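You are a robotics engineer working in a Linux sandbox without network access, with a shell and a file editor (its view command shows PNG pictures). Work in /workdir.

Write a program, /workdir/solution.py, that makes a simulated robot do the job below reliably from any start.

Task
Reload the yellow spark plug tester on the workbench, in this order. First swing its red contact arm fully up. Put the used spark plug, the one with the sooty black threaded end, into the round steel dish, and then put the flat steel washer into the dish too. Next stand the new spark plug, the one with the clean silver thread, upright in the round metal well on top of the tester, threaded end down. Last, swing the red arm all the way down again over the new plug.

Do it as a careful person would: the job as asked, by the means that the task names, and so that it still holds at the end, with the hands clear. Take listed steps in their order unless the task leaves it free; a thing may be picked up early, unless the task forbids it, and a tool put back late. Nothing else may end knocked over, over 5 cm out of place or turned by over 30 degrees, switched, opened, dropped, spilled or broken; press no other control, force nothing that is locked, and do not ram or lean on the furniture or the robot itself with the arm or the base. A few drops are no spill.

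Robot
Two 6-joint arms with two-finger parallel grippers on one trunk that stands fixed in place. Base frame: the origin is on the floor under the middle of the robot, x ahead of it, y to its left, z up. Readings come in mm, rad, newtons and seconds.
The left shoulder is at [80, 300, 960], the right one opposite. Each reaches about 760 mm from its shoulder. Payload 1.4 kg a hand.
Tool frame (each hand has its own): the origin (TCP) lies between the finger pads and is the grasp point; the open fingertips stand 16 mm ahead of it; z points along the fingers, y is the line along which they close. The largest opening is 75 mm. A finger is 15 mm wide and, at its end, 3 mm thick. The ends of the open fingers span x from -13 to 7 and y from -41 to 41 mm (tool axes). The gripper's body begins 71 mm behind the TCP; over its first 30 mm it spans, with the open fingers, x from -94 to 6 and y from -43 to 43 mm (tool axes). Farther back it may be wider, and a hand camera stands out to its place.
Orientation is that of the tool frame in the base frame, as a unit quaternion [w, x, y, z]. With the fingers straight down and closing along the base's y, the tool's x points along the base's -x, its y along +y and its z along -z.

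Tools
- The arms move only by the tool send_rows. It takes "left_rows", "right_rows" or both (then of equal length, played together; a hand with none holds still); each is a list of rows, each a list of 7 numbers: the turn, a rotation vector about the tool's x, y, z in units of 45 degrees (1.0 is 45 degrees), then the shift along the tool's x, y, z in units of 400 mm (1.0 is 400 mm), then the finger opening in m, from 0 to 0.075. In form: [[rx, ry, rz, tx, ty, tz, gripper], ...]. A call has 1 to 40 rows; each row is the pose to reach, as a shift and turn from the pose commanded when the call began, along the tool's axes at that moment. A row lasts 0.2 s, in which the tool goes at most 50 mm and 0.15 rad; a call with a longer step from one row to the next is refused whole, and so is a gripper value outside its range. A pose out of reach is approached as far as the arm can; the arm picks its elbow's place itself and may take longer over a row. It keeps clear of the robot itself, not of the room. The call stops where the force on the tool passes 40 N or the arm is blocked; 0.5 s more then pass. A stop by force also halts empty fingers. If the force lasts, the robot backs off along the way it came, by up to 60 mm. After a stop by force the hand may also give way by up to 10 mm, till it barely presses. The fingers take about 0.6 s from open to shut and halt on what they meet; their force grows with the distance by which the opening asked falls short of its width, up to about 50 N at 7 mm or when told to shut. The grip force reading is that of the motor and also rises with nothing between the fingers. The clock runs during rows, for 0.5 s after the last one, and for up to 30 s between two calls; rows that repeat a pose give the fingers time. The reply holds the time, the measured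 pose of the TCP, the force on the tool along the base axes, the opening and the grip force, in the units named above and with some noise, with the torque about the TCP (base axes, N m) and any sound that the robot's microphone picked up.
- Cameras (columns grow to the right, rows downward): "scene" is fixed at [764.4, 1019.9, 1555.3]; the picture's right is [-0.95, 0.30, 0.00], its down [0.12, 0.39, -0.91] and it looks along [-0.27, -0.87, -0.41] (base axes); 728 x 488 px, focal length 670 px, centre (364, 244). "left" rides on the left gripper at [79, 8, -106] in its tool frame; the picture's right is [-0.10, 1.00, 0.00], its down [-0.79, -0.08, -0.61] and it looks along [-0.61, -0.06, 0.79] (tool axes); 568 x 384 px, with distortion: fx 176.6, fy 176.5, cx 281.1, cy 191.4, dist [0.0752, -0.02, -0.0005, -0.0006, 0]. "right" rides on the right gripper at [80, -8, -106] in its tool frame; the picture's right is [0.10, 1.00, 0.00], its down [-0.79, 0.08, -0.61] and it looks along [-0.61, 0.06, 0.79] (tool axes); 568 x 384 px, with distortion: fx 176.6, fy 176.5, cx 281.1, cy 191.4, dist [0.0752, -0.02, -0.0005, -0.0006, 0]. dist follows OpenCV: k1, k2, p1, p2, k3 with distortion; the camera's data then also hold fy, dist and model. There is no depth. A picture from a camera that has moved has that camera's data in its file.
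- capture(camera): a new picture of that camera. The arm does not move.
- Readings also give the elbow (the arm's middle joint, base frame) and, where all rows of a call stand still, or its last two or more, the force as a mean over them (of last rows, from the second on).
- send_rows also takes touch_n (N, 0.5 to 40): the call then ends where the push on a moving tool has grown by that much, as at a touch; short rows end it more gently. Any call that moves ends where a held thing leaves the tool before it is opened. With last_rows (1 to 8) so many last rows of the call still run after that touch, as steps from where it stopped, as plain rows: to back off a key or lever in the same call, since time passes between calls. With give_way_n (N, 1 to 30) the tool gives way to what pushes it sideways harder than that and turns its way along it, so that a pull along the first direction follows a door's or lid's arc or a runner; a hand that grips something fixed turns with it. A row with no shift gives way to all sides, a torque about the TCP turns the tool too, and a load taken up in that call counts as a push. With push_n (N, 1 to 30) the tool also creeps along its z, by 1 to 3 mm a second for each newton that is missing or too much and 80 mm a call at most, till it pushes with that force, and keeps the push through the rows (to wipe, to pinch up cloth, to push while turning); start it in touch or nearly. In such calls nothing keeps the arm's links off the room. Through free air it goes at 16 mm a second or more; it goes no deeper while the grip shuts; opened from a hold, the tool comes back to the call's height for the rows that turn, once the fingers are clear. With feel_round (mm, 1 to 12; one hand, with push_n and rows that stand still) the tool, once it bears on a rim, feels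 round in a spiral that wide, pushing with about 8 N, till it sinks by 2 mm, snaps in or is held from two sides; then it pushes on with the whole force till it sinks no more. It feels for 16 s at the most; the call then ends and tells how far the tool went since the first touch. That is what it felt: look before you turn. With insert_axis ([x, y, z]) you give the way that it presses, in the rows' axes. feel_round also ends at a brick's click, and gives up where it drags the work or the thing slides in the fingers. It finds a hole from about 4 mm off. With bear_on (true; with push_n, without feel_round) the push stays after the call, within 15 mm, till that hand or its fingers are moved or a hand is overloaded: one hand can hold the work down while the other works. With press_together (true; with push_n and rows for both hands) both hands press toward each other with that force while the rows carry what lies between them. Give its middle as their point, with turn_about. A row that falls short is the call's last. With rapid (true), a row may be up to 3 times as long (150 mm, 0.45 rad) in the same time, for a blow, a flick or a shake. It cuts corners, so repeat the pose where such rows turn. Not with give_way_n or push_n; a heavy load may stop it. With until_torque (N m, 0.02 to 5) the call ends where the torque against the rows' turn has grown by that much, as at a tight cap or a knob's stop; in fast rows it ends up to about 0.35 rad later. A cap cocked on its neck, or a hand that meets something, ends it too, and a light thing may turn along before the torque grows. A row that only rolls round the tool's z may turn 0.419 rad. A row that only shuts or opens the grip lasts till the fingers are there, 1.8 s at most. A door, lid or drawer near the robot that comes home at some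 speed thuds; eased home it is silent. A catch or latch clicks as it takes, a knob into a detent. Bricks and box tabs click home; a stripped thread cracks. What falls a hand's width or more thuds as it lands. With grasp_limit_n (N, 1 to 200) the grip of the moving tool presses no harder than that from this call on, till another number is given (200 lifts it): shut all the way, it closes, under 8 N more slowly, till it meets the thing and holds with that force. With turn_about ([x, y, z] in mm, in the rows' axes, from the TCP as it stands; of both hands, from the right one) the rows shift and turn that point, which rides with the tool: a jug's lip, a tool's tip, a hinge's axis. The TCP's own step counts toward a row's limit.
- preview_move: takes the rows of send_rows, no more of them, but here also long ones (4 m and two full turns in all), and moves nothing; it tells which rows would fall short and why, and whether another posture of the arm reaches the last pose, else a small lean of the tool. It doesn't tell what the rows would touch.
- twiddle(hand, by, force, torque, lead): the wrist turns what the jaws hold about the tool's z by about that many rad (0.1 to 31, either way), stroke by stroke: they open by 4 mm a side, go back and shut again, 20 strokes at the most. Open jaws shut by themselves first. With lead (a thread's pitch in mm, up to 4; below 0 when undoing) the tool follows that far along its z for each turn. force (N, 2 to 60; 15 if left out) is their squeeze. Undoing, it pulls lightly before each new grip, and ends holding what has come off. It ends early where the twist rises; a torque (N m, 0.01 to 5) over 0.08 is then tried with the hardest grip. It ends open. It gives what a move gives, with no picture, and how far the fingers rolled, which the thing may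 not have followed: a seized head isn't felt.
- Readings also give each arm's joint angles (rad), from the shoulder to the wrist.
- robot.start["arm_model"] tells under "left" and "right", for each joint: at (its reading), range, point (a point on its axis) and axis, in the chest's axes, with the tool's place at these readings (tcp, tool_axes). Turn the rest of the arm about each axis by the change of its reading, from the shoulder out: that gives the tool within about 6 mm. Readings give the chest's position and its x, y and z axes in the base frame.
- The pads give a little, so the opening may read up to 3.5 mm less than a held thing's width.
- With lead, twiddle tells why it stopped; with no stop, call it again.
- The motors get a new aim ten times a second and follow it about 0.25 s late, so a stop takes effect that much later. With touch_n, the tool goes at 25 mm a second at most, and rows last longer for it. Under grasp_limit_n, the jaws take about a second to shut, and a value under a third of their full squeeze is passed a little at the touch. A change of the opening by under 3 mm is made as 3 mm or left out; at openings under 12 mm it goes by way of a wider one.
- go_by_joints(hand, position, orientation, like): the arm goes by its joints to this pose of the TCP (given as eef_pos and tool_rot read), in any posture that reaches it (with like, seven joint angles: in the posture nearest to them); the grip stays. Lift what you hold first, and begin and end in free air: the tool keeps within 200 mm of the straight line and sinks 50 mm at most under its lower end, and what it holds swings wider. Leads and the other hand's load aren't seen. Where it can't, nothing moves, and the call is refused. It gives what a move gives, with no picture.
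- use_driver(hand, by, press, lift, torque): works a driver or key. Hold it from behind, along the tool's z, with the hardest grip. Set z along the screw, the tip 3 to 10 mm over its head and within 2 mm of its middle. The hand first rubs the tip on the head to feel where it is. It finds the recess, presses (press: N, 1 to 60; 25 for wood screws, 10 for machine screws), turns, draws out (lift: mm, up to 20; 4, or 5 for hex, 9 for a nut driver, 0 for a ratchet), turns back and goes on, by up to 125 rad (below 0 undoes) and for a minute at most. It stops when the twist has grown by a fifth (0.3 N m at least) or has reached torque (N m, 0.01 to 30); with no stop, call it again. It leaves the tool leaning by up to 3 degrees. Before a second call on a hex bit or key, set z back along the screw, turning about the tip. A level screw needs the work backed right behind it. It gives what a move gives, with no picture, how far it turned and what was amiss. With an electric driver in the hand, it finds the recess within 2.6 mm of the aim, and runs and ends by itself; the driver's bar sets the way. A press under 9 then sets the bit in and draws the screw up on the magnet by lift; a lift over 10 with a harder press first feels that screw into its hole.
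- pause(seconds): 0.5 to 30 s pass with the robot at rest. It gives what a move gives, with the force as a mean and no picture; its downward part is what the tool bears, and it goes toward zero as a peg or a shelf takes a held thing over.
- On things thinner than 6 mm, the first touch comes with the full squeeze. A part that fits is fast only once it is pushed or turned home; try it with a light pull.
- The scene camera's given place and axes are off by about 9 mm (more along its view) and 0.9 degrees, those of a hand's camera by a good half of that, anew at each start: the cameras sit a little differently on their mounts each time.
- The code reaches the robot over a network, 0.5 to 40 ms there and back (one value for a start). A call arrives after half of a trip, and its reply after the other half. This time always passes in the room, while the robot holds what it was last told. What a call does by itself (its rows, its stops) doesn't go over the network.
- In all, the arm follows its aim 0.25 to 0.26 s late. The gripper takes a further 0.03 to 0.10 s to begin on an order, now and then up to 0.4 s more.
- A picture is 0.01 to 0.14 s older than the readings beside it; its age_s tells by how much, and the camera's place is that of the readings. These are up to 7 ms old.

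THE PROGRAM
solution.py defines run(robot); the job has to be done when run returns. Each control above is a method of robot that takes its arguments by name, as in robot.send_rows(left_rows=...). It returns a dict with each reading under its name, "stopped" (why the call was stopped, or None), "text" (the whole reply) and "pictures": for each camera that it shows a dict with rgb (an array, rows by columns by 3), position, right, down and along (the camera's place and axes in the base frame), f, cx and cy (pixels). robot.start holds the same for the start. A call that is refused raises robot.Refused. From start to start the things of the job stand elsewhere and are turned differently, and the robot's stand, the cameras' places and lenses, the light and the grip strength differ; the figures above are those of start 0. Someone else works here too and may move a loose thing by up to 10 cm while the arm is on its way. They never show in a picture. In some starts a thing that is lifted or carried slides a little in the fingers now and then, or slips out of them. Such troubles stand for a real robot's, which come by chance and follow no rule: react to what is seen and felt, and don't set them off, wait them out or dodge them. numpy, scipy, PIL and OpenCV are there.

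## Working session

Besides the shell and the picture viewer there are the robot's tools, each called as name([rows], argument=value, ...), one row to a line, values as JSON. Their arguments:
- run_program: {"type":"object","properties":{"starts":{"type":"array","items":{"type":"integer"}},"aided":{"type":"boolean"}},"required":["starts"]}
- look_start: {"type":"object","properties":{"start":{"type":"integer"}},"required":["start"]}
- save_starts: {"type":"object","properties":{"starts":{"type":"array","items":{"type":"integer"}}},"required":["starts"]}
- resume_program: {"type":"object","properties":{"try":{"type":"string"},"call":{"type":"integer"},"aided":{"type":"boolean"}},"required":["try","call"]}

Start 0 reads:
clock: 0.0
left_eef_pos: [397.5, 299.6, 885.5]
left_tool_rot: [0.002, 0.003, 1.0, -0.003]
left_force: [0.2, 0.1, 0.4]
left_wrist_torque: [0.0, -0.03, 0.01]
left_gripper_width: 75.1
left_gripper_force: 0.1
left_joint angles: [0.0, 0.464, 0.0, 1.628, 1.045, 1.566, -0.005]
left_elbow: [198.0, 300.1, 1196.1]
right_eef_pos: [305.7, -302.7, 884.4]
right_tool_rot: [0.001, 0.001, 1.0, -0.003]
right_force: [-0.5, -1.6, 0.3]
right_wrist_torque: [-0.01, 0.03, -0.03]
right_gripper_width: 75.1
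right_gripper_force: 0.0
right_joint angles: [-0.005, 0.138, 0.0, 2.066, 0.935, 1.578, -0.003]
right_elbow: [116.0, -299.9, 1221.0]
chest position: [0.1, 0.1, 960.0]
chest axes: [[1.0, 0.0, 0.0], [0.0, 1.0, 0.0], [0.0, 0.0, 1.0]]
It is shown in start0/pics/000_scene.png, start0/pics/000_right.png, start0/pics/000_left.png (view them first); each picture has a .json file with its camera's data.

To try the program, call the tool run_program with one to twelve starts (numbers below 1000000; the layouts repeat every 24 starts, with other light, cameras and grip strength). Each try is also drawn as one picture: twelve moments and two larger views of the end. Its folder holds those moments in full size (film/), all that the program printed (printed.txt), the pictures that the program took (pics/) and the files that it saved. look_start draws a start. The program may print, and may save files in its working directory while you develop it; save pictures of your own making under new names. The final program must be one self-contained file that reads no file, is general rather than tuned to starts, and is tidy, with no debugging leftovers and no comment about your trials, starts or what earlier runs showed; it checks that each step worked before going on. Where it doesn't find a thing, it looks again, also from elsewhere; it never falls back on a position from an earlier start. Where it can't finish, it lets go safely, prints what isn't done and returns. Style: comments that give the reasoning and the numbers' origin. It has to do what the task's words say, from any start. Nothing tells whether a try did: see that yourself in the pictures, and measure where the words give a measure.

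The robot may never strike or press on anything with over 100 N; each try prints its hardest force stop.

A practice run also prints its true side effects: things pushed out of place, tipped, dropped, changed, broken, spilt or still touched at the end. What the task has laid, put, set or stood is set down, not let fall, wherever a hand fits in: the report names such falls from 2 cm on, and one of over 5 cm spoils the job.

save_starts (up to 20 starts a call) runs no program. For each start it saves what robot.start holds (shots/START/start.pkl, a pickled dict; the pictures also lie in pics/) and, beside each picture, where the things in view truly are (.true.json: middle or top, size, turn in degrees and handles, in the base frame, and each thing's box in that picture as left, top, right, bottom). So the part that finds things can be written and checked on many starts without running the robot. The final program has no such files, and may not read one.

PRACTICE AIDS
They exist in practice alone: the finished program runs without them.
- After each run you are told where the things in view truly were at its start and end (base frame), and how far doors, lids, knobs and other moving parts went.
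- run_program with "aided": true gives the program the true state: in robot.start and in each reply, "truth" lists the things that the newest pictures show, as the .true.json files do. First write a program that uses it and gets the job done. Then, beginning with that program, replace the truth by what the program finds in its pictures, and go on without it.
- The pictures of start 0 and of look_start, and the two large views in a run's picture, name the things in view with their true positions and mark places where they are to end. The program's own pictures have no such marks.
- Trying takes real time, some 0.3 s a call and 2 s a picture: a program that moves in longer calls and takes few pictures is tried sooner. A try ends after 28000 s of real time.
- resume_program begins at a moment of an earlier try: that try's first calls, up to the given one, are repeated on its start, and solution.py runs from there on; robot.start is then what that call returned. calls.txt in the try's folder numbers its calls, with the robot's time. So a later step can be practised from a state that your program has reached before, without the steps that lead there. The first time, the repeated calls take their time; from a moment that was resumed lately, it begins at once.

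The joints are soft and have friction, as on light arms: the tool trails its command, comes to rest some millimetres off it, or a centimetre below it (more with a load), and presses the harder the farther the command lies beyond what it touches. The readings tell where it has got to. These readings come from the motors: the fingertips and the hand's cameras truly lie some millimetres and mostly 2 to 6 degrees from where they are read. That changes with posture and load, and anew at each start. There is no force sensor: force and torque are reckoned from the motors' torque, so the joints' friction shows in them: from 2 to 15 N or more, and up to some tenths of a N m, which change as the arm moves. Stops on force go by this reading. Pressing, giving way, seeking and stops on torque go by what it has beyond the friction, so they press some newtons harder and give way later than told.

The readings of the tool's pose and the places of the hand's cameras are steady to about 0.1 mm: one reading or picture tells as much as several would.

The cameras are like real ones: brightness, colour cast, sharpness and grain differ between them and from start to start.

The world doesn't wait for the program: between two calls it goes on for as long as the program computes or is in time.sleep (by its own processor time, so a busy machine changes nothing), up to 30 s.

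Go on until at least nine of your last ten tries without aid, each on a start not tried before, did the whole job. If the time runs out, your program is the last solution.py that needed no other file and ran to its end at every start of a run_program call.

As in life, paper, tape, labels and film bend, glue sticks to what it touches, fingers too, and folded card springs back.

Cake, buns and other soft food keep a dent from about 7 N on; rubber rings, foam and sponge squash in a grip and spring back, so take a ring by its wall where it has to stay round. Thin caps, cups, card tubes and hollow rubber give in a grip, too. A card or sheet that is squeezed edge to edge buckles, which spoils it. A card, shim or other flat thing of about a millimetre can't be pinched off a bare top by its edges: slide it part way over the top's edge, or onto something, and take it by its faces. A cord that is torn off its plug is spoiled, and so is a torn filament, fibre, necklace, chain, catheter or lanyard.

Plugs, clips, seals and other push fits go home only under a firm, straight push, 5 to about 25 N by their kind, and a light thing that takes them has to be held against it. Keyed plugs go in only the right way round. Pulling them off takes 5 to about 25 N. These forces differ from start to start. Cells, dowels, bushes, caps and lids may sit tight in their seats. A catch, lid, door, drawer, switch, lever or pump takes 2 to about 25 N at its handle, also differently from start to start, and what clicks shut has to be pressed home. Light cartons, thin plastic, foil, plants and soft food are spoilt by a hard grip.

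```bash
cd /workdir; ls -laR . | head -50; for f in start0/pics/*.json; do echo $f; cat $f; echo; done; nproc; free -g; python3 -c "import cv2, scipy, numpy; print(cv2.__version__, scipy.__version__, numpy.__version__)"; pip list 2>/dev/null
```

```text
.:
total 16
drwxr-xr-x  4 agent agent 4096 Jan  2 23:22 .
drwxr-xr-x 22 root  root  4096 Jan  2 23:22 ..
drwxr-xr-x  2 agent agent 4096 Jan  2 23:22 pics
drwxr-xr-x  3 agent agent 4096 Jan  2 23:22 start0

./pics:
total 8
drwxr-xr-x 2 agent agent 4096 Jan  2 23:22 .
drwxr-xr-x 4 agent agent 4096 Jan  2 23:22 ..

./start0:
total 12
drwxr-xr-x 3 agent agent 4096 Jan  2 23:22 .
drwxr-xr-x 4 agent agent 4096 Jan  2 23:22 ..
drwxr-xr-x 2 agent agent 4096 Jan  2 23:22 pics

./start0/pics:
total 1156
drwxr-xr-x 2 agent agent   4096 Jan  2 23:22 .
drwxr-xr-x 3 agent agent   4096 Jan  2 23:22 ..
-rw-r--r-- 1 agent agent    274 Jan  1  1970 000_left.json
-rw-r--r-- 1 agent agent 269024 Jan  1  1970 000_left.png
-rw-r--r-- 1 agent agent    275 Jan  1  1970 000_right.json
-rw-r--r-- 1 agent agent 318268 Jan  1  1970 000_right.png
-rw-r--r-- 1 agent agent    197 Jan  1  1970 000_scene.json
-rw-r--r-- 1 agent agent 573343 Jan  1  1970 000_scene.png
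start0/pics/000_left.json
{"position": [318.2, 308.9, 990.6], "right": [0.1041, 0.9946, -0.0064], "down": [0.7847, -0.0781, 0.6149], "along": [0.6109, -0.069, -0.7886], "f": 176.6, "cx": 281.1, "cy": 191.4, "fy": 176.5, "dist": [0.0752, -0.02, -0.0005, -0.0006, 0], "model": "radial", "age_s": 0.017}
start0/pics/000_right.json
{"position": [226.1, -309.6, 990.0], "right": [-0.0942, 0.9955, -0.0082], "down": [0.7862, 0.0794, 0.6128], "along": [0.6107, 0.0513, -0.7902], "f": 176.6, "cx": 281.1, "cy": 191.4, "fy": 176.5, "dist": [0.0752, -0.02, -0.0005, -0.0006, 0], "model": "radial", "age_s": 0.035}
start0/pics/000_scene.json
{"position": [764.4, 1019.9, 1555.3], "right": [-0.9548, 0.2972, 0.0], "down": [0.1227, 0.3944, -0.9107], "along": [-0.2706, -0.8696, -0.4131], "f": 670.4, "cx": 364.0, "cy": 244.0, "age_s": 0.072}
2
               total        used        free      shared  buff/cache   available
Mem:               3           0           3           0           0           3
Swap:              0           0           0
4.12.0 1.16.1 2.3.5
```

View /workdir/start0/pics/000_scene.png

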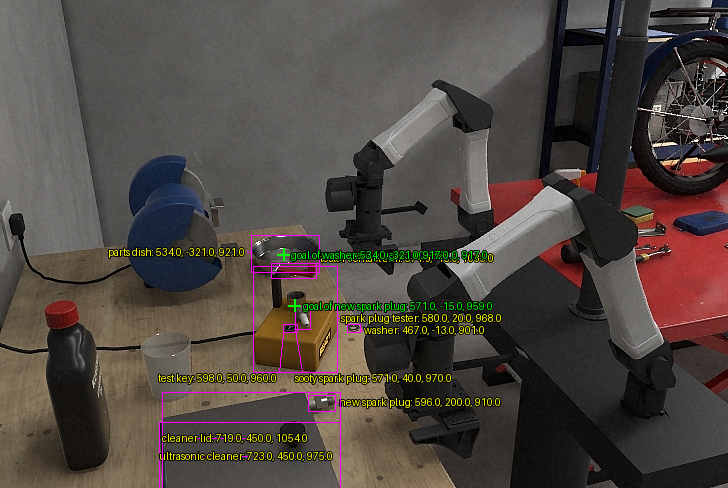

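View /workdir/start0/pics/000_right.png

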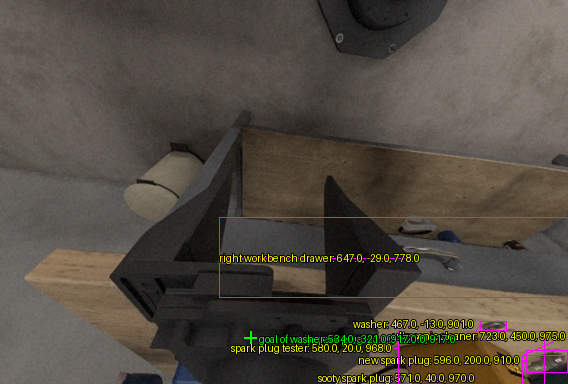

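View /workdir/start0/pics/000_left.png

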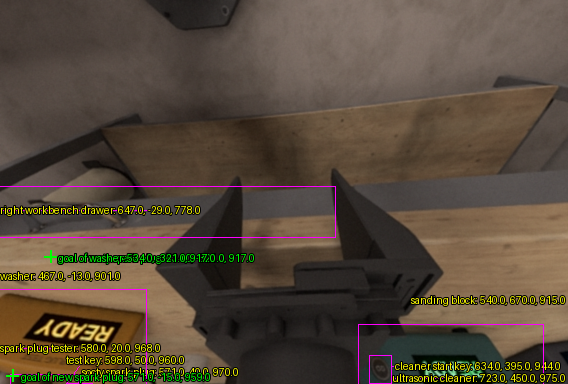

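save_starts(starts=[0,1,2,3,4,5,6,7,8,9,10,11,12,13,14,15,16,17,18,19])

```text
shots/0: start.pkl, pics/000_scene.true.json, pics/000_right.true.json, pics/000_left.true.json
shots/1: start.pkl, pics/000_scene.true.json, pics/000_right.true.json, pics/000_left.true.json
shots/2: start.pkl, pics/000_scene.true.json, pics/000_right.true.json, pics/000_left.true.json
shots/3: start.pkl, pics/000_scene.true.json, pics/000_right.true.json, pics/000_left.true.json
shots/4: start.pkl, pics/000_scene.true.json, pics/000_right.true.json, pics/000_left.true.json
shots/5: start.pkl, pics/000_scene.true.json, pics/000_right.true.json, pics/000_left.true.json
shots/6: start.pkl, pics/000_scene.true.json, pics/000_right.true.json, pics/000_left.true.json
shots/7: start.pkl, pics/000_scene.true.json, pics/000_right.true.json, pics/000_left.true.json
shots/8: start.pkl, pics/000_scene.true.json, pics/000_right.true.json, pics/000_left.true.json
shots/9: start.pkl, pics/000_scene.true.json, pics/000_right.true.json, pics/000_left.true.json
shots/10: start.pkl, pics/000_scene.true.json, pics/000_right.true.json, pics/000_left.true.json
shots/11: start.pkl, pics/000_scene.true.json, pics/000_right.true.json, pics/000_left.true.json
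shots/12: start.pkl, pics/000_scene.true.json, pics/000_right.true.json, pics/000_left.true.json
shots/13: start.pkl, pics/000_scene.true.json, pics/000_right.true.json, pics/000_left.true.json
shots/14: start.pkl, pics/000_scene.true.json, pics/000_right.true.json, pics/000_left.true.json
shots/15: start.pkl, pics/000_scene.true.json, pics/000_right.true.json, pics/000_left.true.json
shots/16: start.pkl, pics/000_scene.true.json, pics/000_right.true.json, pics/000_left.true.json
shots/17: start.pkl, pics/000_scene.true.json, pics/000_right.true.json, pics/000_left.true.json
shots/18: start.pkl, pics/000_scene.true.json, pics/000_right.true.json, pics/000_left.true.json
shots/19: start.pkl, pics/000_scene.true.json, pics/000_right.true.json, pics/000_left.true.json
```

```bash
cd /workdir; ls -la shots/0 shots/0/pics; cat shots/0/pics/000_scene.true.json; echo; cat shots/0/pics/000_left.true.json; python3 -c "
import pickle
d=pickle.load(open('shots/0/start.pkl','rb'))
for k,v in d.items():
    if k!='pictures': print(k,':',v)
for k,v in d['pictures'].items():
    print(k,{a:(b if a!='rgb' else b.shape) for a,b in v.items()})
"; pip list 2>&1 | head; python3 -c "import torch"; python3 -c "import sklearn"; python3 -c "import matplotlib"; which gcc g++ cc; python3 --version
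```

```text
shots/0:
total 2336
drwxr-xr-x  3 agent agent    4096 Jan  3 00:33 .
drwxr-xr-x 22 agent agent    4096 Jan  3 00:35 ..
drwxr-xr-x  2 agent agent    4096 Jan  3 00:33 pics
-rw-r--r--  1 agent agent 2379369 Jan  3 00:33 start.pkl

shots/0/pics:
total 1196
drwxr-xr-x 2 agent agent   4096 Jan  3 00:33 .
drwxr-xr-x 3 agent agent   4096 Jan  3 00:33 ..
-rw-r--r-- 1 agent agent    274 Jan  1  1970 000_left.json
-rw-r--r-- 1 agent agent 267239 Jan  1  1970 000_left.png
-rw-r--r-- 1 agent agent   2337 Jan  1  1970 000_left.true.json
-rw-r--r-- 1 agent agent    275 Jan  1  1970 000_right.json
-rw-r--r-- 1 agent agent 334351 Jan  1  1970 000_right.png
-rw-r--r-- 1 agent agent   2284 Jan  1  1970 000_right.true.json
-rw-r--r-- 1 agent agent    197 Jan  1  1970 000_scene.json
-rw-r--r-- 1 agent agent 585572 Jan  1  1970 000_scene.png
-rw-r--r-- 1 agent agent   2371 Jan  1  1970 000_scene.true.json
{"time_s": 0.0, "things": [{"name": "tester contact arm", "centre": [571.0, -15.0, 1035.0], "handles": [[545.0, 0.0, 1044.0]], "moves": "turns", "axis": [0.5, 0.87, 0.0], "pivot": [602.0, -33.0, 1034.0], "now": -4.0, "shut_open": [0.0, 110.0], "box": [271, 263, 316, 278]}, {"name": "sooty spark plug", "centre": [571.0, 40.0, 970.0], "size": [24.0, 21.0, 67.0], "yaw": -180.0, "tilt": 90, "foot_top_z": [960.0, 981.0], "box": [295, 306, 310, 329]}, {"name": "parts dish", "centre": [534.0, -321.0, 921.0], "size": [150.0, 146.0, 42.0], "yaw": -129.0, "tilt": 0, "foot_top_z": [900.0, 942.0], "box": [251, 235, 319, 272]}, {"name": "washer", "centre": [467.0, -13.0, 901.0], "size": [24.0, 24.0, 3.0], "yaw": -138.0, "tilt": 0, "foot_top_z": [900.0, 903.0], "box": [347, 324, 360, 332]}, {"name": "new spark plug", "centre": [596.0, 200.0, 910.0], "size": [24.0, 21.0, 67.0], "yaw": 90.0, "tilt":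 90, "foot_top_z": [900.0, 921.0], "box": [308, 395, 335, 411]}, {"name": "tester well", "top": [571.0, -15.0, 959.0], "size": [26.0, 26.0], "yaw": 150.0}, {"name": "cleaner start key", "centre": [634.0, 395.0, 944.0], "handles": [[633.0, 395.0, 944.0]], "moves": "slides", "axis": [1.0, 0.0, 0.0], "now": -0.0, "shut_open": [0.0, 2.0]}, {"name": "test key", "centre": [598.0, 50.0, 960.0], "handles": [[598.0, 50.0, 962.0]], "moves": "slides", "axis": [0.0, 0.0, -1.0], "now": -0.0, "shut_open": [0.0, 2.0], "box": [283, 324, 297, 332]}, {"name": "spark plug tester", "centre": [580.0, 20.0, 968.0], "size": [140.0, 110.0, 137.0], "yaw": -120.0, "tilt": 0, "foot_top_z": [900.0, 1037.0], "box": [253, 266, 337, 372]}, {"name": "ultrasonic cleaner", "centre": [723.0, 450.0, 975.0], "size": [190.0, 175.0, 150.0], "yaw": -90.0, "tilt": 0, "foot_top_z": [900.0, 1050.0], "box": [159, 422, 340, 488]}, {"name": "cleaner lid", "centre": [719.0, 450.0, 1054.0], "handles": [[670.0, 450.0, 1072.0]], "moves": "turns", "axis": [0.0, 1.0, 0.0], "pivot": [810.0, 450.0, 1053.0], "now": -0.0, "shut_open": [0.0, 105.0], "box": [162, 392, 340, 488]}, {"name": "sanding block", "centre": [540.0, 670.0, 915.0], "size": [110.0, 62.0, 30.0], "yaw": -100.0, "tilt": 0, "foot_top_z": [900.0, 930.0]}, {"name": "right workbench drawer", "centre": [647.0, -29.0, 778.0], "handles": [[466.0, -29.0, 798.0]], "moves": "slides", "axis": [-1.0, 0.0, 0.0], "now": 0.0, "shut_open": [0.0, 415.0]}]}
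{"time_s": 0.0, "things": [{"name": "tester contact arm", "centre": [571.0, -15.0, 1035.0], "handles": [[545.0, 0.0, 1044.0]], "moves": "turns", "axis": [0.5, 0.87, 0.0], "pivot": [602.0, -33.0, 1034.0], "now": -4.0, "shut_open": [0.0, 110.0]}, {"name": "sooty spark plug", "centre": [571.0, 40.0, 970.0], "size": [24.0, 21.0, 67.0], "yaw": -180.0, "tilt": 90, "foot_top_z": [960.0, 981.0], "box": [10, 374, 78, 411]}, {"name": "parts dish", "centre": [534.0, -321.0, 921.0], "size": [150.0, 146.0, 42.0], "yaw": -129.0, "tilt": 0, "foot_top_z": [900.0, 942.0]}, {"name": "washer", "centre": [467.0, -13.0, 901.0], "size": [24.0, 24.0, 3.0], "yaw": -138.0, "tilt": 0, "foot_top_z": [900.0, 903.0], "box": [-38, 267, -8, 284]}, {"name": "new spark plug", "centre": [596.0, 200.0, 910.0], "size": [24.0, 21.0, 67.0], "yaw": 90.0, "tilt": 90, "foot_top_z": [900.0, 921.0]}, {"name": "tester well", "top": [571.0, -15.0, 959.0], "size": [26.0, 26.0], "yaw": 150.0}, {"name": "cleaner start key", "centre": [634.0, 395.0, 944.0], "handles": [[633.0, 395.0, 944.0]], "moves": "slides", "axis": [1.0, 0.0, 0.0], "now": -0.0, "shut_open": [0.0, 2.0], "box": [369, 355, 391, 383]}, {"name": "test key", "centre": [598.0, 50.0, 960.0], "handles": [[598.0, 50.0, 962.0]], "moves": "slides", "axis": [0.0, 0.0, -1.0], "now": -0.0, "shut_open": [0.0, 2.0], "box": [66, 383, 92, 389]}, {"name": "spark plug tester", "centre": [580.0, 20.0, 968.0], "size": [140.0, 110.0, 137.0], "yaw": -120.0, "tilt": 0, "foot_top_z": [900.0, 1037.0], "box": [-37, 289, 146, 413]}, {"name": "ultrasonic cleaner", "centre": [723.0, 450.0, 975.0], "size": [190.0, 175.0, 150.0], "yaw": -90.0, "tilt": 0, "foot_top_z": [900.0, 1050.0], "box": [358, 324, 543, 413]}, {"name": "cleaner lid", "centre": [719.0, 450.0, 1054.0], "handles":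 [[670.0, 450.0, 1072.0]], "moves": "turns", "axis": [0.0, 1.0, 0.0], "pivot": [810.0, 450.0, 1053.0], "now": -0.0, "shut_open": [0.0, 105.0]}, {"name": "sanding block", "centre": [540.0, 670.0, 915.0], "size": [110.0, 62.0, 30.0], "yaw": -100.0, "tilt": 0, "foot_top_z": [900.0, 930.0], "box": [578, 284, 597, 314]}, {"name": "right workbench drawer", "centre": [647.0, -29.0, 778.0], "handles": [[466.0, -29.0, 798.0]], "moves": "slides", "axis": [-1.0, 0.0, 0.0], "now": 0.0, "shut_open": [0.0, 415.0], "box": [-41, 186, 335, 237]}]}stopped : None
text : clock: 0.0
left_eef_pos: [397.5, 299.6, 885.5]
left_tool_rot: [0.002, 0.003, 1.0, -0.003]
left_force: [0.2, 0.1, 0.4]
left_wrist_torque: [0.0, -0.03, 0.01]
left_gripper_width: 75.1
left_gripper_force: 0.1
left_joint angles: [0.0, 0.464, 0.0, 1.628, 1.045, 1.566, -0.005]
left_elbow: [198.0, 300.1, 1196.1]
right_eef_pos: [305.7, -302.7, 884.4]
right_tool_rot: [0.001, 0.001, 1.0, -0.003]
right_force: [-0.5, -1.6, 0.3]
right_wrist_torque: [-0.01, 0.03, -0.03]
right_gripper_width: 75.1
right_gripper_force: 0.0
right_joint angles: [-0.005, 0.138, 0.0, 2.066, 0.935, 1.578, -0.003]
right_elbow: [116.0, -299.9, 1221.0]
chest position: [0.1, 0.1, 960.0]
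chest axes: [[1.0, 0.0, 0.0], [0.0, 1.0, 0.0], [0.0, 0.0, 1.0]]
clock : 0.0
left_eef_pos : [397.5, 299.6, 885.5]
left_tool_rot : [0.002, 0.003, 1.0, -0.003]
left_force : [0.2, 0.1, 0.4]
left_wrist_torque : [0.0, -0.03, 0.01]
left_gripper_width : 75.1
left_gripper_force : 0.1
left_joint angles : [0.0, 0.464, 0.0, 1.628, 1.045, 1.566, -0.005]
left_elbow : [198.0, 300.1, 1196.1]
right_eef_pos : [305.7, -302.7, 884.4]
right_tool_rot : [0.001, 0.001, 1.0, -0.003]
right_force : [-0.5, -1.6, 0.3]
right_wrist_torque : [-0.01, 0.03, -0.03]
right_gripper_width : 75.1
right_gripper_force : 0.0
right_joint angles : [-0.005, 0.138, 0.0, 2.066, 0.935, 1.578, -0.003]
right_elbow : [116.0, -299.9, 1221.0]
chest position : [0.1, 0.1, 960.0]
chest axes : [[1.0, 0.0, 0.0], [0.0, 1.0, 0.0], [0.0, 0.0, 1.0]]
arm_model : {'left': {'at': [-0.00052, 0.46478, 0.0, 1.62787, 1.04598, 1.56469, -0.00593], 'range': [[-2.58309, 3.01942], [-1.53589, 2.05949], [0.0, 0.0], [0.03491, 3.05433], [-1.53589, 1.53589], [0.03491, 3.10669], [-2.05949, 2.05949]], 'point': [[60.0, 300.0, -40.9], [80.0, 300.0, 0.0], [80.0, 300.0, 0.0], [198.3, 300.1, 236.0], [440.6, 300.2, 165.9], [480.4, 300.2, 92.0], [441.0, 300.0, 56.6]], 'axis': [[0.0, 0.0, -1.0], [-0.0006, 1.0, 0.0], [0.0, 0.0, 0.0], [-0.0006, 1.0, 0.0], [-0.0006, 1.0, 0.0], [1.0, 0.0006, 0.003], [-0.003, 0.0061, 1.0]], 'slides': [False, False, False, False, False, False, False], 'tcp': [397.4, 299.5, -74.5], 'tool_axes': [[-1.0, 0.0054, -0.003], [0.0054, 1.0, -0.006], [0.003, -0.0061, -1.0]]}, 'right': {'at': [-0.00506, 0.13823, 0.0, 2.06647, 0.93497, 1.5783, -0.00314], 'range': [[-2.58309, 3.01942], [-1.53589, 2.05949], [0.0, 0.0], [0.03491, 3.05433], [-1.53589, 1.53589], [0.03491, 3.10669], [-2.05949, 2.05949]], 'point': [[60.0, -300.0, -40.9], [80.0, -300.1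, 0.0], [80.0, -300.1, 0.0], [116.4, -300.3, 261.5], [349.3, -301.4, 164.7], [389.0, -301.7, 90.8], [349.5, -301.7, 55.4]], 'axis': [[0.0, 0.0, 1.0], [0.005, 1.0, 0.0], [0.0, 0.0, 0.0], [0.005, 1.0, 0.0], [0.005, 1.0, 0.0], [-1.0, 0.005, -0.002], [0.0019, -0.0075, -1.0]], 'slides': [False, False, False, False, False, False, False], 'tcp': [305.8, -302.6, -75.7], 'tool_axes': [[-1.0, 0.0019, -0.0019], [0.002, 1.0, -0.0075], [0.0019, -0.0075, -1.0]]}}
scene {'position': array([ 764.4, 1019.9, 1555.3]), 'right': array([-0.9548,  0.2972,  0.    ]), 'down': array([ 0.1227,  0.3944, -0.9107]), 'along': array([-0.2706, -0.8696, -0.4131]), 'f': 670.4, 'cx': 364.0, 'cy': 244.0, 'age_s': 0.072, 'rgb': (488, 728, 3)}
right {'position': array([ 226.1, -309.6,  990. ]), 'right': array([-0.0942,  0.9955, -0.0082]), 'down': array([0.7862, 0.0794, 0.6128]), 'along': array([ 0.6107,  0.0513, -0.7902]), 'f': 176.6, 'cx': 281.1, 'cy': 191.4, 'fy': 176.5, 'dist': array([ 0.0752, -0.02  , -0.0005, -0.0006,  0.    ]), 'model': 'radial', 'age_s': 0.035, 'rgb': (384, 568, 3)}
left {'position': array([318.2, 308.9, 990.6]), 'right': array([ 0.1041,  0.9946, -0.0064]), 'down': array([ 0.7847, -0.0781,  0.6149]), 'along': array([ 0.6109, -0.069 , -0.7886]), 'f': 176.6, 'cx': 281.1, 'cy': 191.4, 'fy': 176.5, 'dist': array([ 0.0752, -0.02  , -0.0005, -0.0006,  0.    ]), 'model': 'radial', 'age_s': 0.017, 'rgb': (384, 568, 3)}
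bash: line 26: pip: command not found
Python 3.13.15Traceback (most recent call last):
  File "<string>", line 1, in <module>
    import torch
ModuleNotFoundError: No module named 'torch'
Traceback (most recent call last):
  File "<string>", line 1, in <module>
    import sklearn
ModuleNotFoundError: No module named 'sklearn'
Traceback (most recent call last):
  File "<string>", line 1, in <module>
    import matplotlib
ModuleNotFoundError: No module named 'matplotlib'
which: no gcc in (/usr/local/sbin:/usr/local/bin:/usr/sbin:/usr/bin:/sbin:/bin)
which: no g++ in (/usr/local/sbin:/usr/local/bin:/usr/sbin:/usr/bin:/sbin:/bin)
which: no cc in (/usr/local/sbin:/usr/local/bin:/usr/sbin:/usr/bin:/sbin:/bin)
```

save_starts(starts=[20,21,22,23])

```text
shots/20: start.pkl, pics/000_scene.true.json, pics/000_right.true.json, pics/000_left.true.json
shots/21: start.pkl, pics/000_scene.true.json, pics/000_right.true.json, pics/000_left.true.json
shots/22: start.pkl, pics/000_scene.true.json, pics/000_right.true.json, pics/000_left.true.json
shots/23: start.pkl, pics/000_scene.true.json, pics/000_right.true.json, pics/000_left.true.json
```

```bash
cd /workdir; mkdir -p tools view; cat > tools/summ.py <<'E'
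import json,pickle,numpy as np,sys
for s in range(24):
    T={}
    for c in ('scene','left','right'):
        for t in json.load(open(f'shots/{s}/pics/000_{c}.true.json'))['things']:
            T.setdefault(t['name'],t)
    d=pickle.load(open(f'shots/{s}/start.pkl','rb'))
    print('---',s,'L',d['left_eef_pos'],'R',d['right_eef_pos'],'chest',d['chest position'],'cam',d['pictures']['scene']['position'],d['pictures']['scene']['f'],d['pictures']['left']['f'])
    for n,t in T.items():
        if n in('tester contact arm',): print('  ',n,t['centre'],t['handles'],t['axis'],t['pivot'],t['now'])
        elif 'size' in t: print('  ',n,t.get('centre',t.get('top')),t['size'],t['yaw'],t.get('tilt'))
E
python3 tools/summ.py
```

```text
--- 0 L [397.5, 299.6, 885.5] R [305.7, -302.7, 884.4] chest [0.1, 0.1, 960.0] cam [ 764.4 1019.9 1555.3] 670.4 176.6
   tester contact arm [571.0, -15.0, 1035.0] [[545.0, 0.0, 1044.0]] [0.5, 0.87, 0.0] [602.0, -33.0, 1034.0] -4.0
   sooty spark plug [571.0, 40.0, 970.0] [24.0, 21.0, 67.0] -180.0 90
   parts dish [534.0, -321.0, 921.0] [150.0, 146.0, 42.0] -129.0 0
   washer [467.0, -13.0, 901.0] [24.0, 24.0, 3.0] -138.0 0
   new spark plug [596.0, 200.0, 910.0] [24.0, 21.0, 67.0] 90.0 90
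   tester well [571.0, -15.0, 959.0] [26.0, 26.0] 150.0 None
   spark plug tester [580.0, 20.0, 968.0] [140.0, 110.0, 137.0] -120.0 0
   ultrasonic cleaner [723.0, 450.0, 975.0] [190.0, 175.0, 150.0] -90.0 0
   sanding block [540.0, 670.0, 915.0] [110.0, 62.0, 30.0] -100.0 0
--- 1 L [397.7, 298.3, 886.3] R [396.7, -299.4, 885.0] chest [-0.0, -0.1, 960.1] cam [ 848.6  662.6 1353.5] 509.2 176.6
   tester contact arm [571.0, 35.0, 1035.0] [[545.0, 50.0, 1044.0]] [0.5, 0.87, 0.0] [602.0, 17.0, 1034.0] -4.0
   sooty spark plug [571.0, 90.0, 970.0] [24.0, 21.0, 67.0] -180.0 90
   parts dish [565.0, -166.0, 921.0] [150.0, 146.0, 42.0] -77.0 0
   washer [464.0, 20.0, 901.0] [24.0, 24.0, 3.0] -124.0 0
   new spark plug [596.0, 250.0, 910.0] [24.0, 21.0, 67.0] 90.0 90
   tester well [571.0, 35.0, 959.0] [26.0, 26.0] 150.0 None
   spark plug tester [580.0, 70.0, 968.0] [140.0, 110.0, 137.0] -120.0 0
   ultrasonic cleaner [723.0, 500.0, 975.0] [190.0, 175.0, 150.0] -90.0 0
   oil measuring cup [800.0, 130.0, 943.0] [76.0, 74.0, 85.0] 180.0 0
--- 2 L [396.1, 300.0, 885.2] R [395.4, -303.1, 884.3] chest [-0.1, 0.2, 960.0] cam [ 732.3  707.2 1433.7] 602.9 176.6
   tester contact arm [571.0, -65.0, 1035.0] [[545.0, -50.0, 1044.0]] [0.5, 0.87, 0.0] [602.0, -83.0, 1034.0] -4.0
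   sooty spark plug [571.0, -10.0, 970.0] [24.0, 21.0, 67.0] -180.0 90
   parts dish [633.0, -286.0, 921.0] [150.0, 146.0, 42.0] -70.0 0
   washer [463.0, -187.0, 901.0] [24.0, 24.0, 3.0] 94.0 0
   new spark plug [596.0, 150.0, 910.0] [24.0, 21.0, 67.0] 90.0 90
   tester well [571.0, -65.0, 959.0] [26.0, 26.0] 150.0 None
   spark plug tester [580.0, -30.0, 968.0] [140.0, 110.0, 137.0] -120.0 0
   ultrasonic cleaner [723.0, 400.0, 975.0] [190.0, 175.0, 150.0] -90.0 0
   sanding block [540.0, 620.0, 915.0] [110.0, 62.0, 30.0] -100.0 0
--- 3 L [397.4, 299.7, 887.3] R [398.5, -300.6, 885.6] chest [-0.0, -0.2, 960.1] cam [ 721.5  740.6 1369.1] 587.7 176.6
   tester contact arm [571.0, -15.0, 1035.0] [[545.0, 0.0, 1044.0]] [0.5, 0.87, 0.0] [602.0, -33.0, 1034.0] -4.0
   sooty spark plug [571.0, 40.0, 970.0] [24.0, 21.0, 67.0] -180.0 90
   parts dish [630.0, -223.0, 921.0] [150.0, 146.0, 42.0] 17.0 0
   washer [479.0, -187.0, 901.0] [24.0, 24.0, 3.0] -176.0 0
   new spark plug [596.0, 200.0, 910.0] [24.0, 21.0, 67.0] 90.0 90
   tester well [571.0, -15.0, 959.0] [26.0, 26.0] 150.0 None
   spark plug tester [580.0, 20.0, 968.0] [140.0, 110.0, 137.0] -120.0 0
   ultrasonic cleaner [723.0, 450.0, 975.0] [190.0, 175.0, 150.0] -90.0 0
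   sanding block [540.0, 670.0, 915.0] [110.0, 62.0, 30.0] -100.0 0
--- 4 L [397.6, 301.0, 885.4] R [395.9, -302.9, 884.3] chest [0.1, -0.1, 960.1] cam [ 804.3  710.4 1367. ] 573.2 176.6
   tester contact arm [621.0, -15.0, 1035.0] [[595.0, 0.0, 1044.0]] [0.5, 0.87, 0.0] [652.0, -33.0, 1034.0] -4.0
   sooty spark plug [621.0, 40.0, 970.0] [24.0, 21.0, 67.0] -180.0 90
   parts dish [590.0, -297.0, 921.0] [150.0, 146.0, 42.0] 163.0 0
   washer [524.0, -187.0, 901.0] [24.0, 24.0, 3.0] -95.0 0
   new spark plug [646.0, 200.0, 910.0] [24.0, 21.0, 67.0] 90.0 90
   tester well [621.0, -15.0, 959.0] [26.0, 26.0] 150.0 None
   spark plug tester [630.0, 20.0, 968.0] [140.0, 110.0, 137.0] -120.0 0
   ultrasonic cleaner [773.0, 450.0, 975.0] [190.0, 175.0, 150.0] -90.0 0
   sanding block [590.0, 670.0, 915.0] [110.0, 62.0, 30.0] -100.0 0
--- 5 L [395.1, 300.5, 888.8] R [396.5, -303.5, 884.2] chest [-0.1, -0.2, 960.1] cam [ 383.  -241.5 1934.8] 670.4 176.6
   tester contact arm [571.0, -15.0, 1035.0] [[545.0, 0.0, 1044.0]] [0.5, 0.87, 0.0] [602.0, -33.0, 1034.0] -4.0
   sooty spark plug [571.0, 40.0, 970.0] [24.0, 21.0, 67.0] -180.0 90
   parts dish [569.0, -286.0, 921.0] [150.0, 146.0, 42.0] -76.0 0
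   washer [477.0, -101.0, 901.0] [24.0, 24.0, 3.0] -83.0 0
   new spark plug [596.0, 200.0, 910.0] [24.0, 21.0, 67.0] 90.0 90
   tester well [571.0, -15.0, 959.0] [26.0, 26.0] 150.0 None
   spark plug tester [580.0, 20.0, 968.0] [140.0, 110.0, 137.0] -120.0 0
   ultrasonic cleaner [723.0, 450.0, 975.0] [190.0, 175.0, 150.0] -90.0 0
   sanding block [540.0, 670.0, 915.0] [110.0, 62.0, 30.0] -100.0 0
--- 6 L [397.0, 300.9, 885.4] R [306.1, -300.1, 884.2] chest [-0.0, 0.0, 960.1] cam [ 714.6 -759.5 1358.4] 570.5 176.6
   tester contact arm [571.0, 85.0, 1035.0] [[545.0, 100.0, 1044.0]] [0.5, 0.87, 0.0] [602.0, 67.0, 1034.0] -4.0
   sooty spark plug [571.0, 140.0, 970.0] [24.0, 21.0, 67.0] -180.0 90
   parts dish [561.0, -226.0, 921.0] [150.0, 146.0, 42.0] 90.0 0
   washer [473.0, 1.0, 901.0] [24.0, 24.0, 3.0] 7.0 0
   new spark plug [596.0, 300.0, 910.0] [24.0, 21.0, 67.0] 90.0 90
   tester well [571.0, 85.0, 959.0] [26.0, 26.0] 150.0 None
   spark plug tester [580.0, 120.0, 968.0] [140.0, 110.0, 137.0] -120.0 0
   ultrasonic cleaner [723.0, 550.0, 975.0] [190.0, 175.0, 150.0] -90.0 0
   oil measuring cup [800.0, 180.0, 943.0] [76.0, 74.0, 85.0] 180.0 0
--- 7 L [398.6, 301.2, 886.9] R [397.6, -300.7, 885.9] chest [0.0, -0.0, 960.0] cam [ 497.3  785.4 1340.8] 599.6 176.6
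   tester contact arm [621.0, -15.0, 1035.0] [[595.0, 0.0, 1044.0]] [0.5, 0.87, 0.0] [652.0, -33.0, 1034.0] -4.0
   sooty spark plug [621.0, 40.0, 970.0] [24.0, 21.0, 67.0] -180.0 90
   parts dish [568.0, -285.0, 921.0] [150.0, 146.0, 42.0] -106.0 0
   washer [526.0, -108.0, 901.0] [24.0, 24.0, 3.0] -147.0 0
   new spark plug [646.0, 200.0, 910.0] [24.0, 21.0, 67.0] 90.0 90
   tester well [621.0, -15.0, 959.0] [26.0, 26.0] 150.0 None
   spark plug tester [630.0, 20.0, 968.0] [140.0, 110.0, 137.0] -120.0 0
   ultrasonic cleaner [773.0, 450.0, 975.0] [190.0, 175.0, 150.0] -90.0 0
   sanding block [590.0, 670.0, 915.0] [110.0, 62.0, 30.0] -100.0 0
--- 8 L [393.1, 299.7, 890.7] R [306.2, -298.5, 884.5] chest [0.1, 0.1, 959.9] cam [ 218.6 -750.2 1424.8] 490.2 176.6
   tester contact arm [571.0, -15.0, 1035.0] [[545.0, 0.0, 1044.0]] [0.5, 0.87, 0.0] [602.0, -33.0, 1034.0] -4.0
   sooty spark plug [571.0, 40.0, 970.0] [24.0, 21.0, 67.0] -180.0 90
   parts dish [509.0, -249.0, 921.0] [150.0, 146.0, 42.0] 95.0 0
   washer [590.0, -120.0, 901.0] [24.0, 24.0, 3.0] -152.0 0
   new spark plug [596.0, 200.0, 910.0] [24.0, 21.0, 67.0] 90.0 90
   tester well [571.0, -15.0, 959.0] [26.0, 26.0] 150.0 None
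   spark plug tester [580.0, 20.0, 968.0] [140.0, 110.0, 137.0] -120.0 0
   ultrasonic cleaner [723.0, 450.0, 975.0] [190.0, 175.0, 150.0] -90.0 0
   sanding block [540.0, 670.0, 915.0] [110.0, 62.0, 30.0] -100.0 0
--- 9 L [398.0, 303.4, 886.0] R [308.6, -297.2, 884.3] chest [0.0, -0.0, 959.9] cam [ 784.3  675.9 1401.3] 601.8 176.6
   tester contact arm [571.0, -65.0, 1035.0] [[545.0, -50.0, 1044.0]] [0.5, 0.87, 0.0] [602.0, -83.0, 1034.0] -4.0
   sooty spark plug [571.0, -10.0, 970.0] [24.0, 21.0, 67.0] -180.0 90
   parts dish [529.0, -288.0, 921.0] [150.0, 146.0, 42.0] 74.0 0
   washer [468.0, -63.0, 901.0] [24.0, 24.0, 3.0] 136.0 0
   new spark plug [596.0, 150.0, 910.0] [24.0, 21.0, 67.0] 90.0 90
   tester well [571.0, -65.0, 959.0] [26.0, 26.0] 150.0 None
   ultrasonic cleaner [723.0, 400.0, 975.0] [190.0, 175.0, 150.0] -90.0 0
   sanding block [540.0, 620.0, 915.0] [110.0, 62.0, 30.0] -100.0 0
   spark plug tester [580.0, -30.0, 968.0] [140.0, 110.0, 137.0] -120.0 0
--- 10 L [399.8, 299.9, 885.3] R [398.0, -299.7, 884.6] chest [0.2, -0.1, 960.0] cam [ 159.9   41.3 1895.8] 670.4 176.6
   tester contact arm [571.0, -15.0, 1035.0] [[545.0, 0.0, 1044.0]] [0.5, 0.87, 0.0] [602.0, -33.0, 1034.0] -4.0
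   sooty spark plug [571.0, 40.0, 970.0] [24.0, 21.0, 67.0] -180.0 90
   parts dish [593.0, -262.0, 921.0] [150.0, 146.0, 42.0] 93.0 0
   washer [468.0, -170.0, 901.0] [24.0, 24.0, 3.0] 120.0 0
   new spark plug [596.0, 200.0, 910.0] [24.0, 21.0, 67.0] 90.0 90
   tester well [571.0, -15.0, 959.0] [26.0, 26.0] 150.0 None
   spark plug tester [580.0, 20.0, 968.0] [140.0, 110.0, 137.0] -120.0 0
   ultrasonic cleaner [723.0, 450.0, 975.0] [190.0, 175.0, 150.0] -90.0 0
--- 11 L [396.7, 300.7, 884.6] R [305.3, -301.4, 884.4] chest [-0.1, -0.1, 959.9] cam [ 263.8 -803.5 1341.6] 562.6 176.6
   tester contact arm [571.0, -65.0, 1035.0] [[545.0, -50.0, 1044.0]] [0.5, 0.87, 0.0] [602.0, -83.0, 1034.0] -4.0
   sooty spark plug [571.0, -10.0, 970.0] [24.0, 21.0, 67.0] -180.0 90
   parts dish [549.0, -278.0, 921.0] [150.0, 146.0, 42.0] 1.0 0
   washer [531.0, -151.0, 901.0] [24.0, 24.0, 3.0] -118.0 0
   new spark plug [596.0, 150.0, 910.0] [24.0, 21.0, 67.0] 90.0 90
   tester well [571.0, -65.0, 959.0] [26.0, 26.0] 150.0 None
   ultrasonic cleaner [723.0, 400.0, 975.0] [190.0, 175.0, 150.0] -90.0 0
   sanding block [540.0, 620.0, 915.0] [110.0, 62.0, 30.0] -100.0 0
   spark plug tester [580.0, -30.0, 968.0] [140.0, 110.0, 137.0] -120.0 0
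--- 12 L [397.4, 299.7, 885.9] R [398.3, -303.2, 884.3] chest [0.1, -0.0, 959.9] cam [ 158.5  102.6 1878.3] 670.4 176.6
   tester contact arm [571.0, 35.0, 1035.0] [[545.0, 50.0, 1044.0]] [0.5, 0.87, 0.0] [602.0, 17.0, 1034.0] -4.0
   sooty spark plug [571.0, 90.0, 970.0] [24.0, 21.0, 67.0] -180.0 90
   parts dish [542.0, -137.0, 921.0] [150.0, 146.0, 42.0] 1.0 0
   washer [490.0, -50.0, 901.0] [24.0, 24.0, 3.0] -180.0 0
   new spark plug [596.0, 250.0, 910.0] [24.0, 21.0, 67.0] 90.0 90
   tester well [571.0, 35.0, 959.0] [26.0, 26.0] 150.0 None
   spark plug tester [580.0, 70.0, 968.0] [140.0, 110.0, 137.0] -120.0 0
   ultrasonic cleaner [723.0, 500.0, 975.0] [190.0, 175.0, 150.0] -90.0 0
   oil measuring cup [800.0, 130.0, 943.0] [76.0, 74.0, 85.0] 180.0 0
   sanding block [540.0, 720.0, 915.0] [110.0, 62.0, 30.0] -100.0 0
--- 13 L [397.0, 300.7, 885.0] R [396.0, -300.9, 884.1] chest [0.0, -0.1, 960.0] cam [ 920.   629.9 1444.7] 577.5 176.6
   tester contact arm [571.0, -15.0, 1035.0] [[545.0, 0.0, 1044.0]] [0.5, 0.87, 0.0] [602.0, -33.0, 1034.0] -4.0
   sooty spark plug [571.0, 40.0, 970.0] [24.0, 21.0, 67.0] -180.0 90
   parts dish [610.0, -305.0, 921.0] [150.0, 146.0, 42.0] -8.0 0
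   washer [616.0, -97.0, 901.0] [24.0, 24.0, 3.0] 60.0 0
   new spark plug [596.0, 200.0, 910.0] [24.0, 21.0, 67.0] 90.0 90
   tester well [571.0, -15.0, 959.0] [26.0, 26.0] 150.0 None
   spark plug tester [580.0, 20.0, 968.0] [140.0, 110.0, 137.0] -120.0 0
   ultrasonic cleaner [723.0, 450.0, 975.0] [190.0, 175.0, 150.0] -90.0 0
   sanding block [540.0, 670.0, 915.0] [110.0, 62.0, 30.0] -100.0 0
--- 14 L [395.0, 301.6, 895.0] R [397.2, -298.7, 884.1] chest [-0.1, 0.0, 960.0] cam [ 612.1 -750.2 1397. ] 624.6 176.6
   tester contact arm [571.0, 35.0, 1035.0] [[545.0, 50.0, 1044.0]] [0.5, 0.87, 0.0] [602.0, 17.0, 1034.0] -4.0
   sooty spark plug [571.0, 90.0, 970.0] [24.0, 21.0, 67.0] -180.0 90
   parts dish [584.0, -192.0, 921.0] [150.0, 146.0, 42.0] 40.0 0
   washer [462.0, 45.0, 901.0] [24.0, 24.0, 3.0] 38.0 0
   new spark plug [596.0, 250.0, 910.0] [24.0, 21.0, 67.0] 90.0 90
   tester well [571.0, 35.0, 959.0] [26.0, 26.0] 150.0 None
   spark plug tester [580.0, 70.0, 968.0] [140.0, 110.0, 137.0] -120.0 0
   ultrasonic cleaner [723.0, 500.0, 975.0] [190.0, 175.0, 150.0] -90.0 0
   oil measuring cup [800.0, 130.0, 943.0] [76.0, 74.0, 85.0] 180.0 0
   sanding block [540.0, 720.0, 915.0] [110.0, 62.0, 30.0] -100.0 0
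--- 15 L [397.3, 298.6, 884.6] R [302.8, -298.4, 884.0] chest [-0.2, -0.1, 959.9] cam [ 336.8  259.6 1897.8] 670.4 176.6
   tester contact arm [571.0, -15.0, 1035.0] [[545.0, 0.0, 1044.0]] [0.5, 0.87, 0.0] [602.0, -33.0, 1034.0] -4.0
   sooty spark plug [571.0, 40.0, 970.0] [24.0, 21.0, 67.0] -180.0 90
   parts dish [551.0, -283.0, 921.0] [150.0, 146.0, 42.0] 94.0 0
   washer [462.0, -121.0, 901.0] [24.0, 24.0, 3.0] 16.0 0
   new spark plug [596.0, 200.0, 910.0] [24.0, 21.0, 67.0] 90.0 90
   tester well [571.0, -15.0, 959.0] [26.0, 26.0] 150.0 None
   spark plug tester [580.0, 20.0, 968.0] [140.0, 110.0, 137.0] -120.0 0
   ultrasonic cleaner [723.0, 450.0, 975.0] [190.0, 175.0, 150.0] -90.0 0
   sanding block [540.0, 670.0, 915.0] [110.0, 62.0, 30.0] -100.0 0
--- 16 L [396.7, 297.8, 883.9] R [306.7, -300.4, 884.5] chest [0.0, 0.0, 959.9] cam [ 938.2  571.2 1406.2] 508.6 176.6
   tester contact arm [571.0, 35.0, 1035.0] [[545.0, 50.0, 1044.0]] [0.5, 0.87, 0.0] [602.0, 17.0, 1034.0] -4.0
   sooty spark plug [571.0, 90.0, 970.0] [24.0, 21.0, 67.0] -180.0 90
   parts dish [534.0, -222.0, 921.0] [150.0, 146.0, 42.0] 138.0 0
   washer [459.0, -45.0, 901.0] [24.0, 24.0, 3.0] 0.0 0
   new spark plug [596.0, 250.0, 910.0] [24.0, 21.0, 67.0] 90.0 90
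   tester well [571.0, 35.0, 959.0] [26.0, 26.0] 150.0 None
   spark plug tester [580.0, 70.0, 968.0] [140.0, 110.0, 137.0] -120.0 0
   ultrasonic cleaner [723.0, 500.0, 975.0] [190.0, 175.0, 150.0] -90.0 0
   oil measuring cup [800.0, 130.0, 943.0] [76.0, 74.0, 85.0] 180.0 0
--- 17 L [396.3, 302.0, 885.4] R [306.5, -302.2, 884.5] chest [0.0, 0.0, 960.2] cam [ 430.6   55.4 1960.1] 670.4 176.6
   tester contact arm [571.0, -15.0, 1035.0] [[545.0, 0.0, 1044.0]] [0.5, 0.87, 0.0] [602.0, -33.0, 1034.0] -4.0
   sooty spark plug [571.0, 40.0, 970.0] [24.0, 21.0, 67.0] -180.0 90
   parts dish [542.0, -214.0, 921.0] [150.0, 146.0, 42.0] 82.0 0
   washer [553.0, -102.0, 901.0] [24.0, 24.0, 3.0] -110.0 0
   new spark plug [596.0, 200.0, 910.0] [24.0, 21.0, 67.0] 90.0 90
   tester well [571.0, -15.0, 959.0] [26.0, 26.0] 150.0 None
   spark plug tester [580.0, 20.0, 968.0] [140.0, 110.0, 137.0] -120.0 0
   ultrasonic cleaner [723.0, 450.0, 975.0] [190.0, 175.0, 150.0] -90.0 0
   sanding block [540.0, 670.0, 915.0] [110.0, 62.0, 30.0] -100.0 0
--- 18 L [397.6, 299.8, 885.2] R [397.3, -301.5, 884.3] chest [0.0, -0.0, 960.0] cam [ 600.2  742.5 1446. ] 539.8 176.6
   tester contact arm [621.0, 35.0, 1035.0] [[595.0, 50.0, 1044.0]] [0.5, 0.87, 0.0] [652.0, 17.0, 1034.0] -4.0
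   sooty spark plug [621.0, 90.0, 970.0] [24.0, 21.0, 67.0] -180.0 90
   parts dish [562.0, -118.0, 921.0] [150.0, 146.0, 42.0] 7.0 0
   washer [514.0, 1.0, 901.0] [24.0, 24.0, 3.0] 94.0 0
   new spark plug [646.0, 250.0, 910.0] [24.0, 21.0, 67.0] 90.0 90
   tester well [621.0, 35.0, 959.0] [26.0, 26.0] 150.0 None
   spark plug tester [630.0, 70.0, 968.0] [140.0, 110.0, 137.0] -120.0 0
   ultrasonic cleaner [773.0, 500.0, 975.0] [190.0, 175.0, 150.0] -90.0 0
--- 19 L [398.1, 298.9, 887.0] R [399.4, -300.0, 885.7] chest [0.1, 0.0, 959.9] cam [ 831.1 -811.7 1355.1] 587.7 176.6
   tester contact arm [621.0, -15.0, 1035.0] [[595.0, 0.0, 1044.0]] [0.5, 0.87, 0.0] [652.0, -33.0, 1034.0] -4.0
   sooty spark plug [621.0, 40.0, 970.0] [24.0, 21.0, 67.0] -180.0 90
   parts dish [618.0, -267.0, 921.0] [150.0, 146.0, 42.0] -142.0 0
   washer [597.0, -111.0, 901.0] [24.0, 24.0, 3.0] 7.0 0
   new spark plug [646.0, 200.0, 910.0] [24.0, 21.0, 67.0] 90.0 90
   tester well [621.0, -15.0, 959.0] [26.0, 26.0] 150.0 None
   spark plug tester [630.0, 20.0, 968.0] [140.0, 110.0, 137.0] -120.0 0
   ultrasonic cleaner [773.0, 450.0, 975.0] [190.0, 175.0, 150.0] -90.0 0
   sanding block [590.0, 670.0, 915.0] [110.0, 62.0, 30.0] -100.0 0
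--- 20 L [397.6, 299.6, 884.8] R [305.3, -299.2, 883.8] chest [0.0, 0.1, 960.1] cam [ 618.8  768.2 1300.2] 613.3 176.6
   tester contact arm [571.0, -65.0, 1035.0] [[545.0, -50.0, 1044.0]] [0.5, 0.87, 0.0] [602.0, -83.0, 1034.0] -4.0
   sooty spark plug [571.0, -10.0, 970.0] [24.0, 21.0, 67.0] -180.0 90
   parts dish [534.0, -239.0, 921.0] [150.0, 146.0, 42.0] 168.0 0
   washer [470.0, -80.0, 901.0] [24.0, 24.0, 3.0] 12.0 0
   new spark plug [596.0, 150.0, 910.0] [24.0, 21.0, 67.0] 90.0 90
   tester well [571.0, -65.0, 959.0] [26.0, 26.0] 150.0 None
   ultrasonic cleaner [723.0, 400.0, 975.0] [190.0, 175.0, 150.0] -90.0 0
   sanding block [540.0, 620.0, 915.0] [110.0, 62.0, 30.0] -100.0 0
   spark plug tester [580.0, -30.0, 968.0] [140.0, 110.0, 137.0] -120.0 0
--- 21 L [397.7, 300.6, 886.9] R [397.9, -299.4, 885.5] chest [-0.0, -0.1, 959.8] cam [ 549.8  763.5 1381.4] 538.0 176.6
   tester contact arm [571.0, 35.0, 1035.0] [[545.0, 50.0, 1044.0]] [0.5, 0.87, 0.0] [602.0, 17.0, 1034.0] -4.0
   sooty spark plug [571.0, 90.0, 970.0] [24.0, 21.0, 67.0] -180.0 90
   parts dish [567.0, -224.0, 921.0] [150.0, 146.0, 42.0] 20.0 0
   washer [460.0, -71.0, 901.0] [24.0, 24.0, 3.0] 164.0 0
   new spark plug [596.0, 250.0, 910.0] [24.0, 21.0, 67.0] 90.0 90
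   tester well [571.0, 35.0, 959.0] [26.0, 26.0] 150.0 None
   spark plug tester [580.0, 70.0, 968.0] [140.0, 110.0, 137.0] -120.0 0
   ultrasonic cleaner [723.0, 500.0, 975.0] [190.0, 175.0, 150.0] -90.0 0
   oil measuring cup [800.0, 130.0, 943.0] [76.0, 74.0, 85.0] 180.0 0
--- 22 L [397.6, 299.2, 885.0] R [306.1, -298.8, 884.2] chest [-0.0, -0.1, 960.0] cam [ 590.3 1065.4 1543.1] 670.4 176.6
   tester contact arm [571.0, -15.0, 1035.0] [[545.0, 0.0, 1044.0]] [0.5, 0.87, 0.0] [602.0, -33.0, 1034.0] -4.0
   sooty spark plug [571.0, 40.0, 970.0] [24.0, 21.0, 67.0] -180.0 90
   parts dish [515.0, -303.0, 921.0] [150.0, 146.0, 42.0] 175.0 0
   washer [467.0, -85.0, 901.0] [24.0, 24.0, 3.0] 97.0 0
   new spark plug [596.0, 200.0, 910.0] [24.0, 21.0, 67.0] 90.0 90
   tester well [571.0, -15.0, 959.0] [26.0, 26.0] 150.0 None
   spark plug tester [580.0, 20.0, 968.0] [140.0, 110.0, 137.0] -120.0 0
   ultrasonic cleaner [723.0, 450.0, 975.0] [190.0, 175.0, 150.0] -90.0 0
--- 23 L [397.4, 297.4, 884.9] R [305.9, -300.6, 884.7] chest [0.0, 0.1, 960.0] cam [ 795.7 -803.2 1409.5] 566.8 176.6
   tester contact arm [571.0, -65.0, 1035.0] [[545.0, -50.0, 1044.0]] [0.5, 0.87, 0.0] [602.0, -83.0, 1034.0] -4.0
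   sooty spark plug [571.0, -10.0, 970.0] [24.0, 21.0, 67.0] -180.0 90
   parts dish [550.0, -328.0, 921.0] [150.0, 146.0, 42.0] -80.0 0
   washer [620.0, -205.0, 901.0] [24.0, 24.0, 3.0] -178.0 0
   new spark plug [596.0, 150.0, 910.0] [24.0, 21.0, 67.0] 90.0 90
   tester well [571.0, -65.0, 959.0] [26.0, 26.0] 150.0 None
   ultrasonic cleaner [723.0, 400.0, 975.0] [190.0, 175.0, 150.0] -90.0 0
   sanding block [540.0, 620.0, 915.0] [110.0, 62.0, 30.0] -100.0 0
   spark plug tester [580.0, -30.0, 968.0] [140.0, 110.0, 137.0] -120.0 0
```

```bash
cd /workdir; cat > tools/mont.py <<'E'
import cv2,numpy as np,sys
def mont(files,out,cols=3,scale=1.0):
    ims=[cv2.imread(f) if isinstance(f,str) else f for f in files]
    ims=[cv2.resize(i,None,fx=scale,fy=scale,interpolation=cv2.INTER_AREA if scale<1 else cv2.INTER_CUBIC) for i in ims]
    h=max(i.shape[0] for i in ims);w=max(i.shape[1] for i in ims)
    rows=(len(ims)+cols-1)//cols
    M=np.zeros((rows*h,cols*w,3),np.uint8)
    for k,i in enumerate(ims):
        M[k//cols*h:k//cols*h+i.shape[0],k%cols*w:k%cols*w+i.shape[1]]=i
    cv2.imwrite(out,M)
if __name__=='__main__':
    mont(sys.argv[4:],sys.argv[1],int(sys.argv[2]),float(sys.argv[3]))
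E
python3 tools/mont.py view/a.png 3 0.9 shots/{1,5,6,7,8,10}/pics/000_scene.png; python3 tools/mont.py view/b.png 3 0.9 shots/{11,13,14,17,19,20}/pics/000_scene.png
```

```text
(no output)
```

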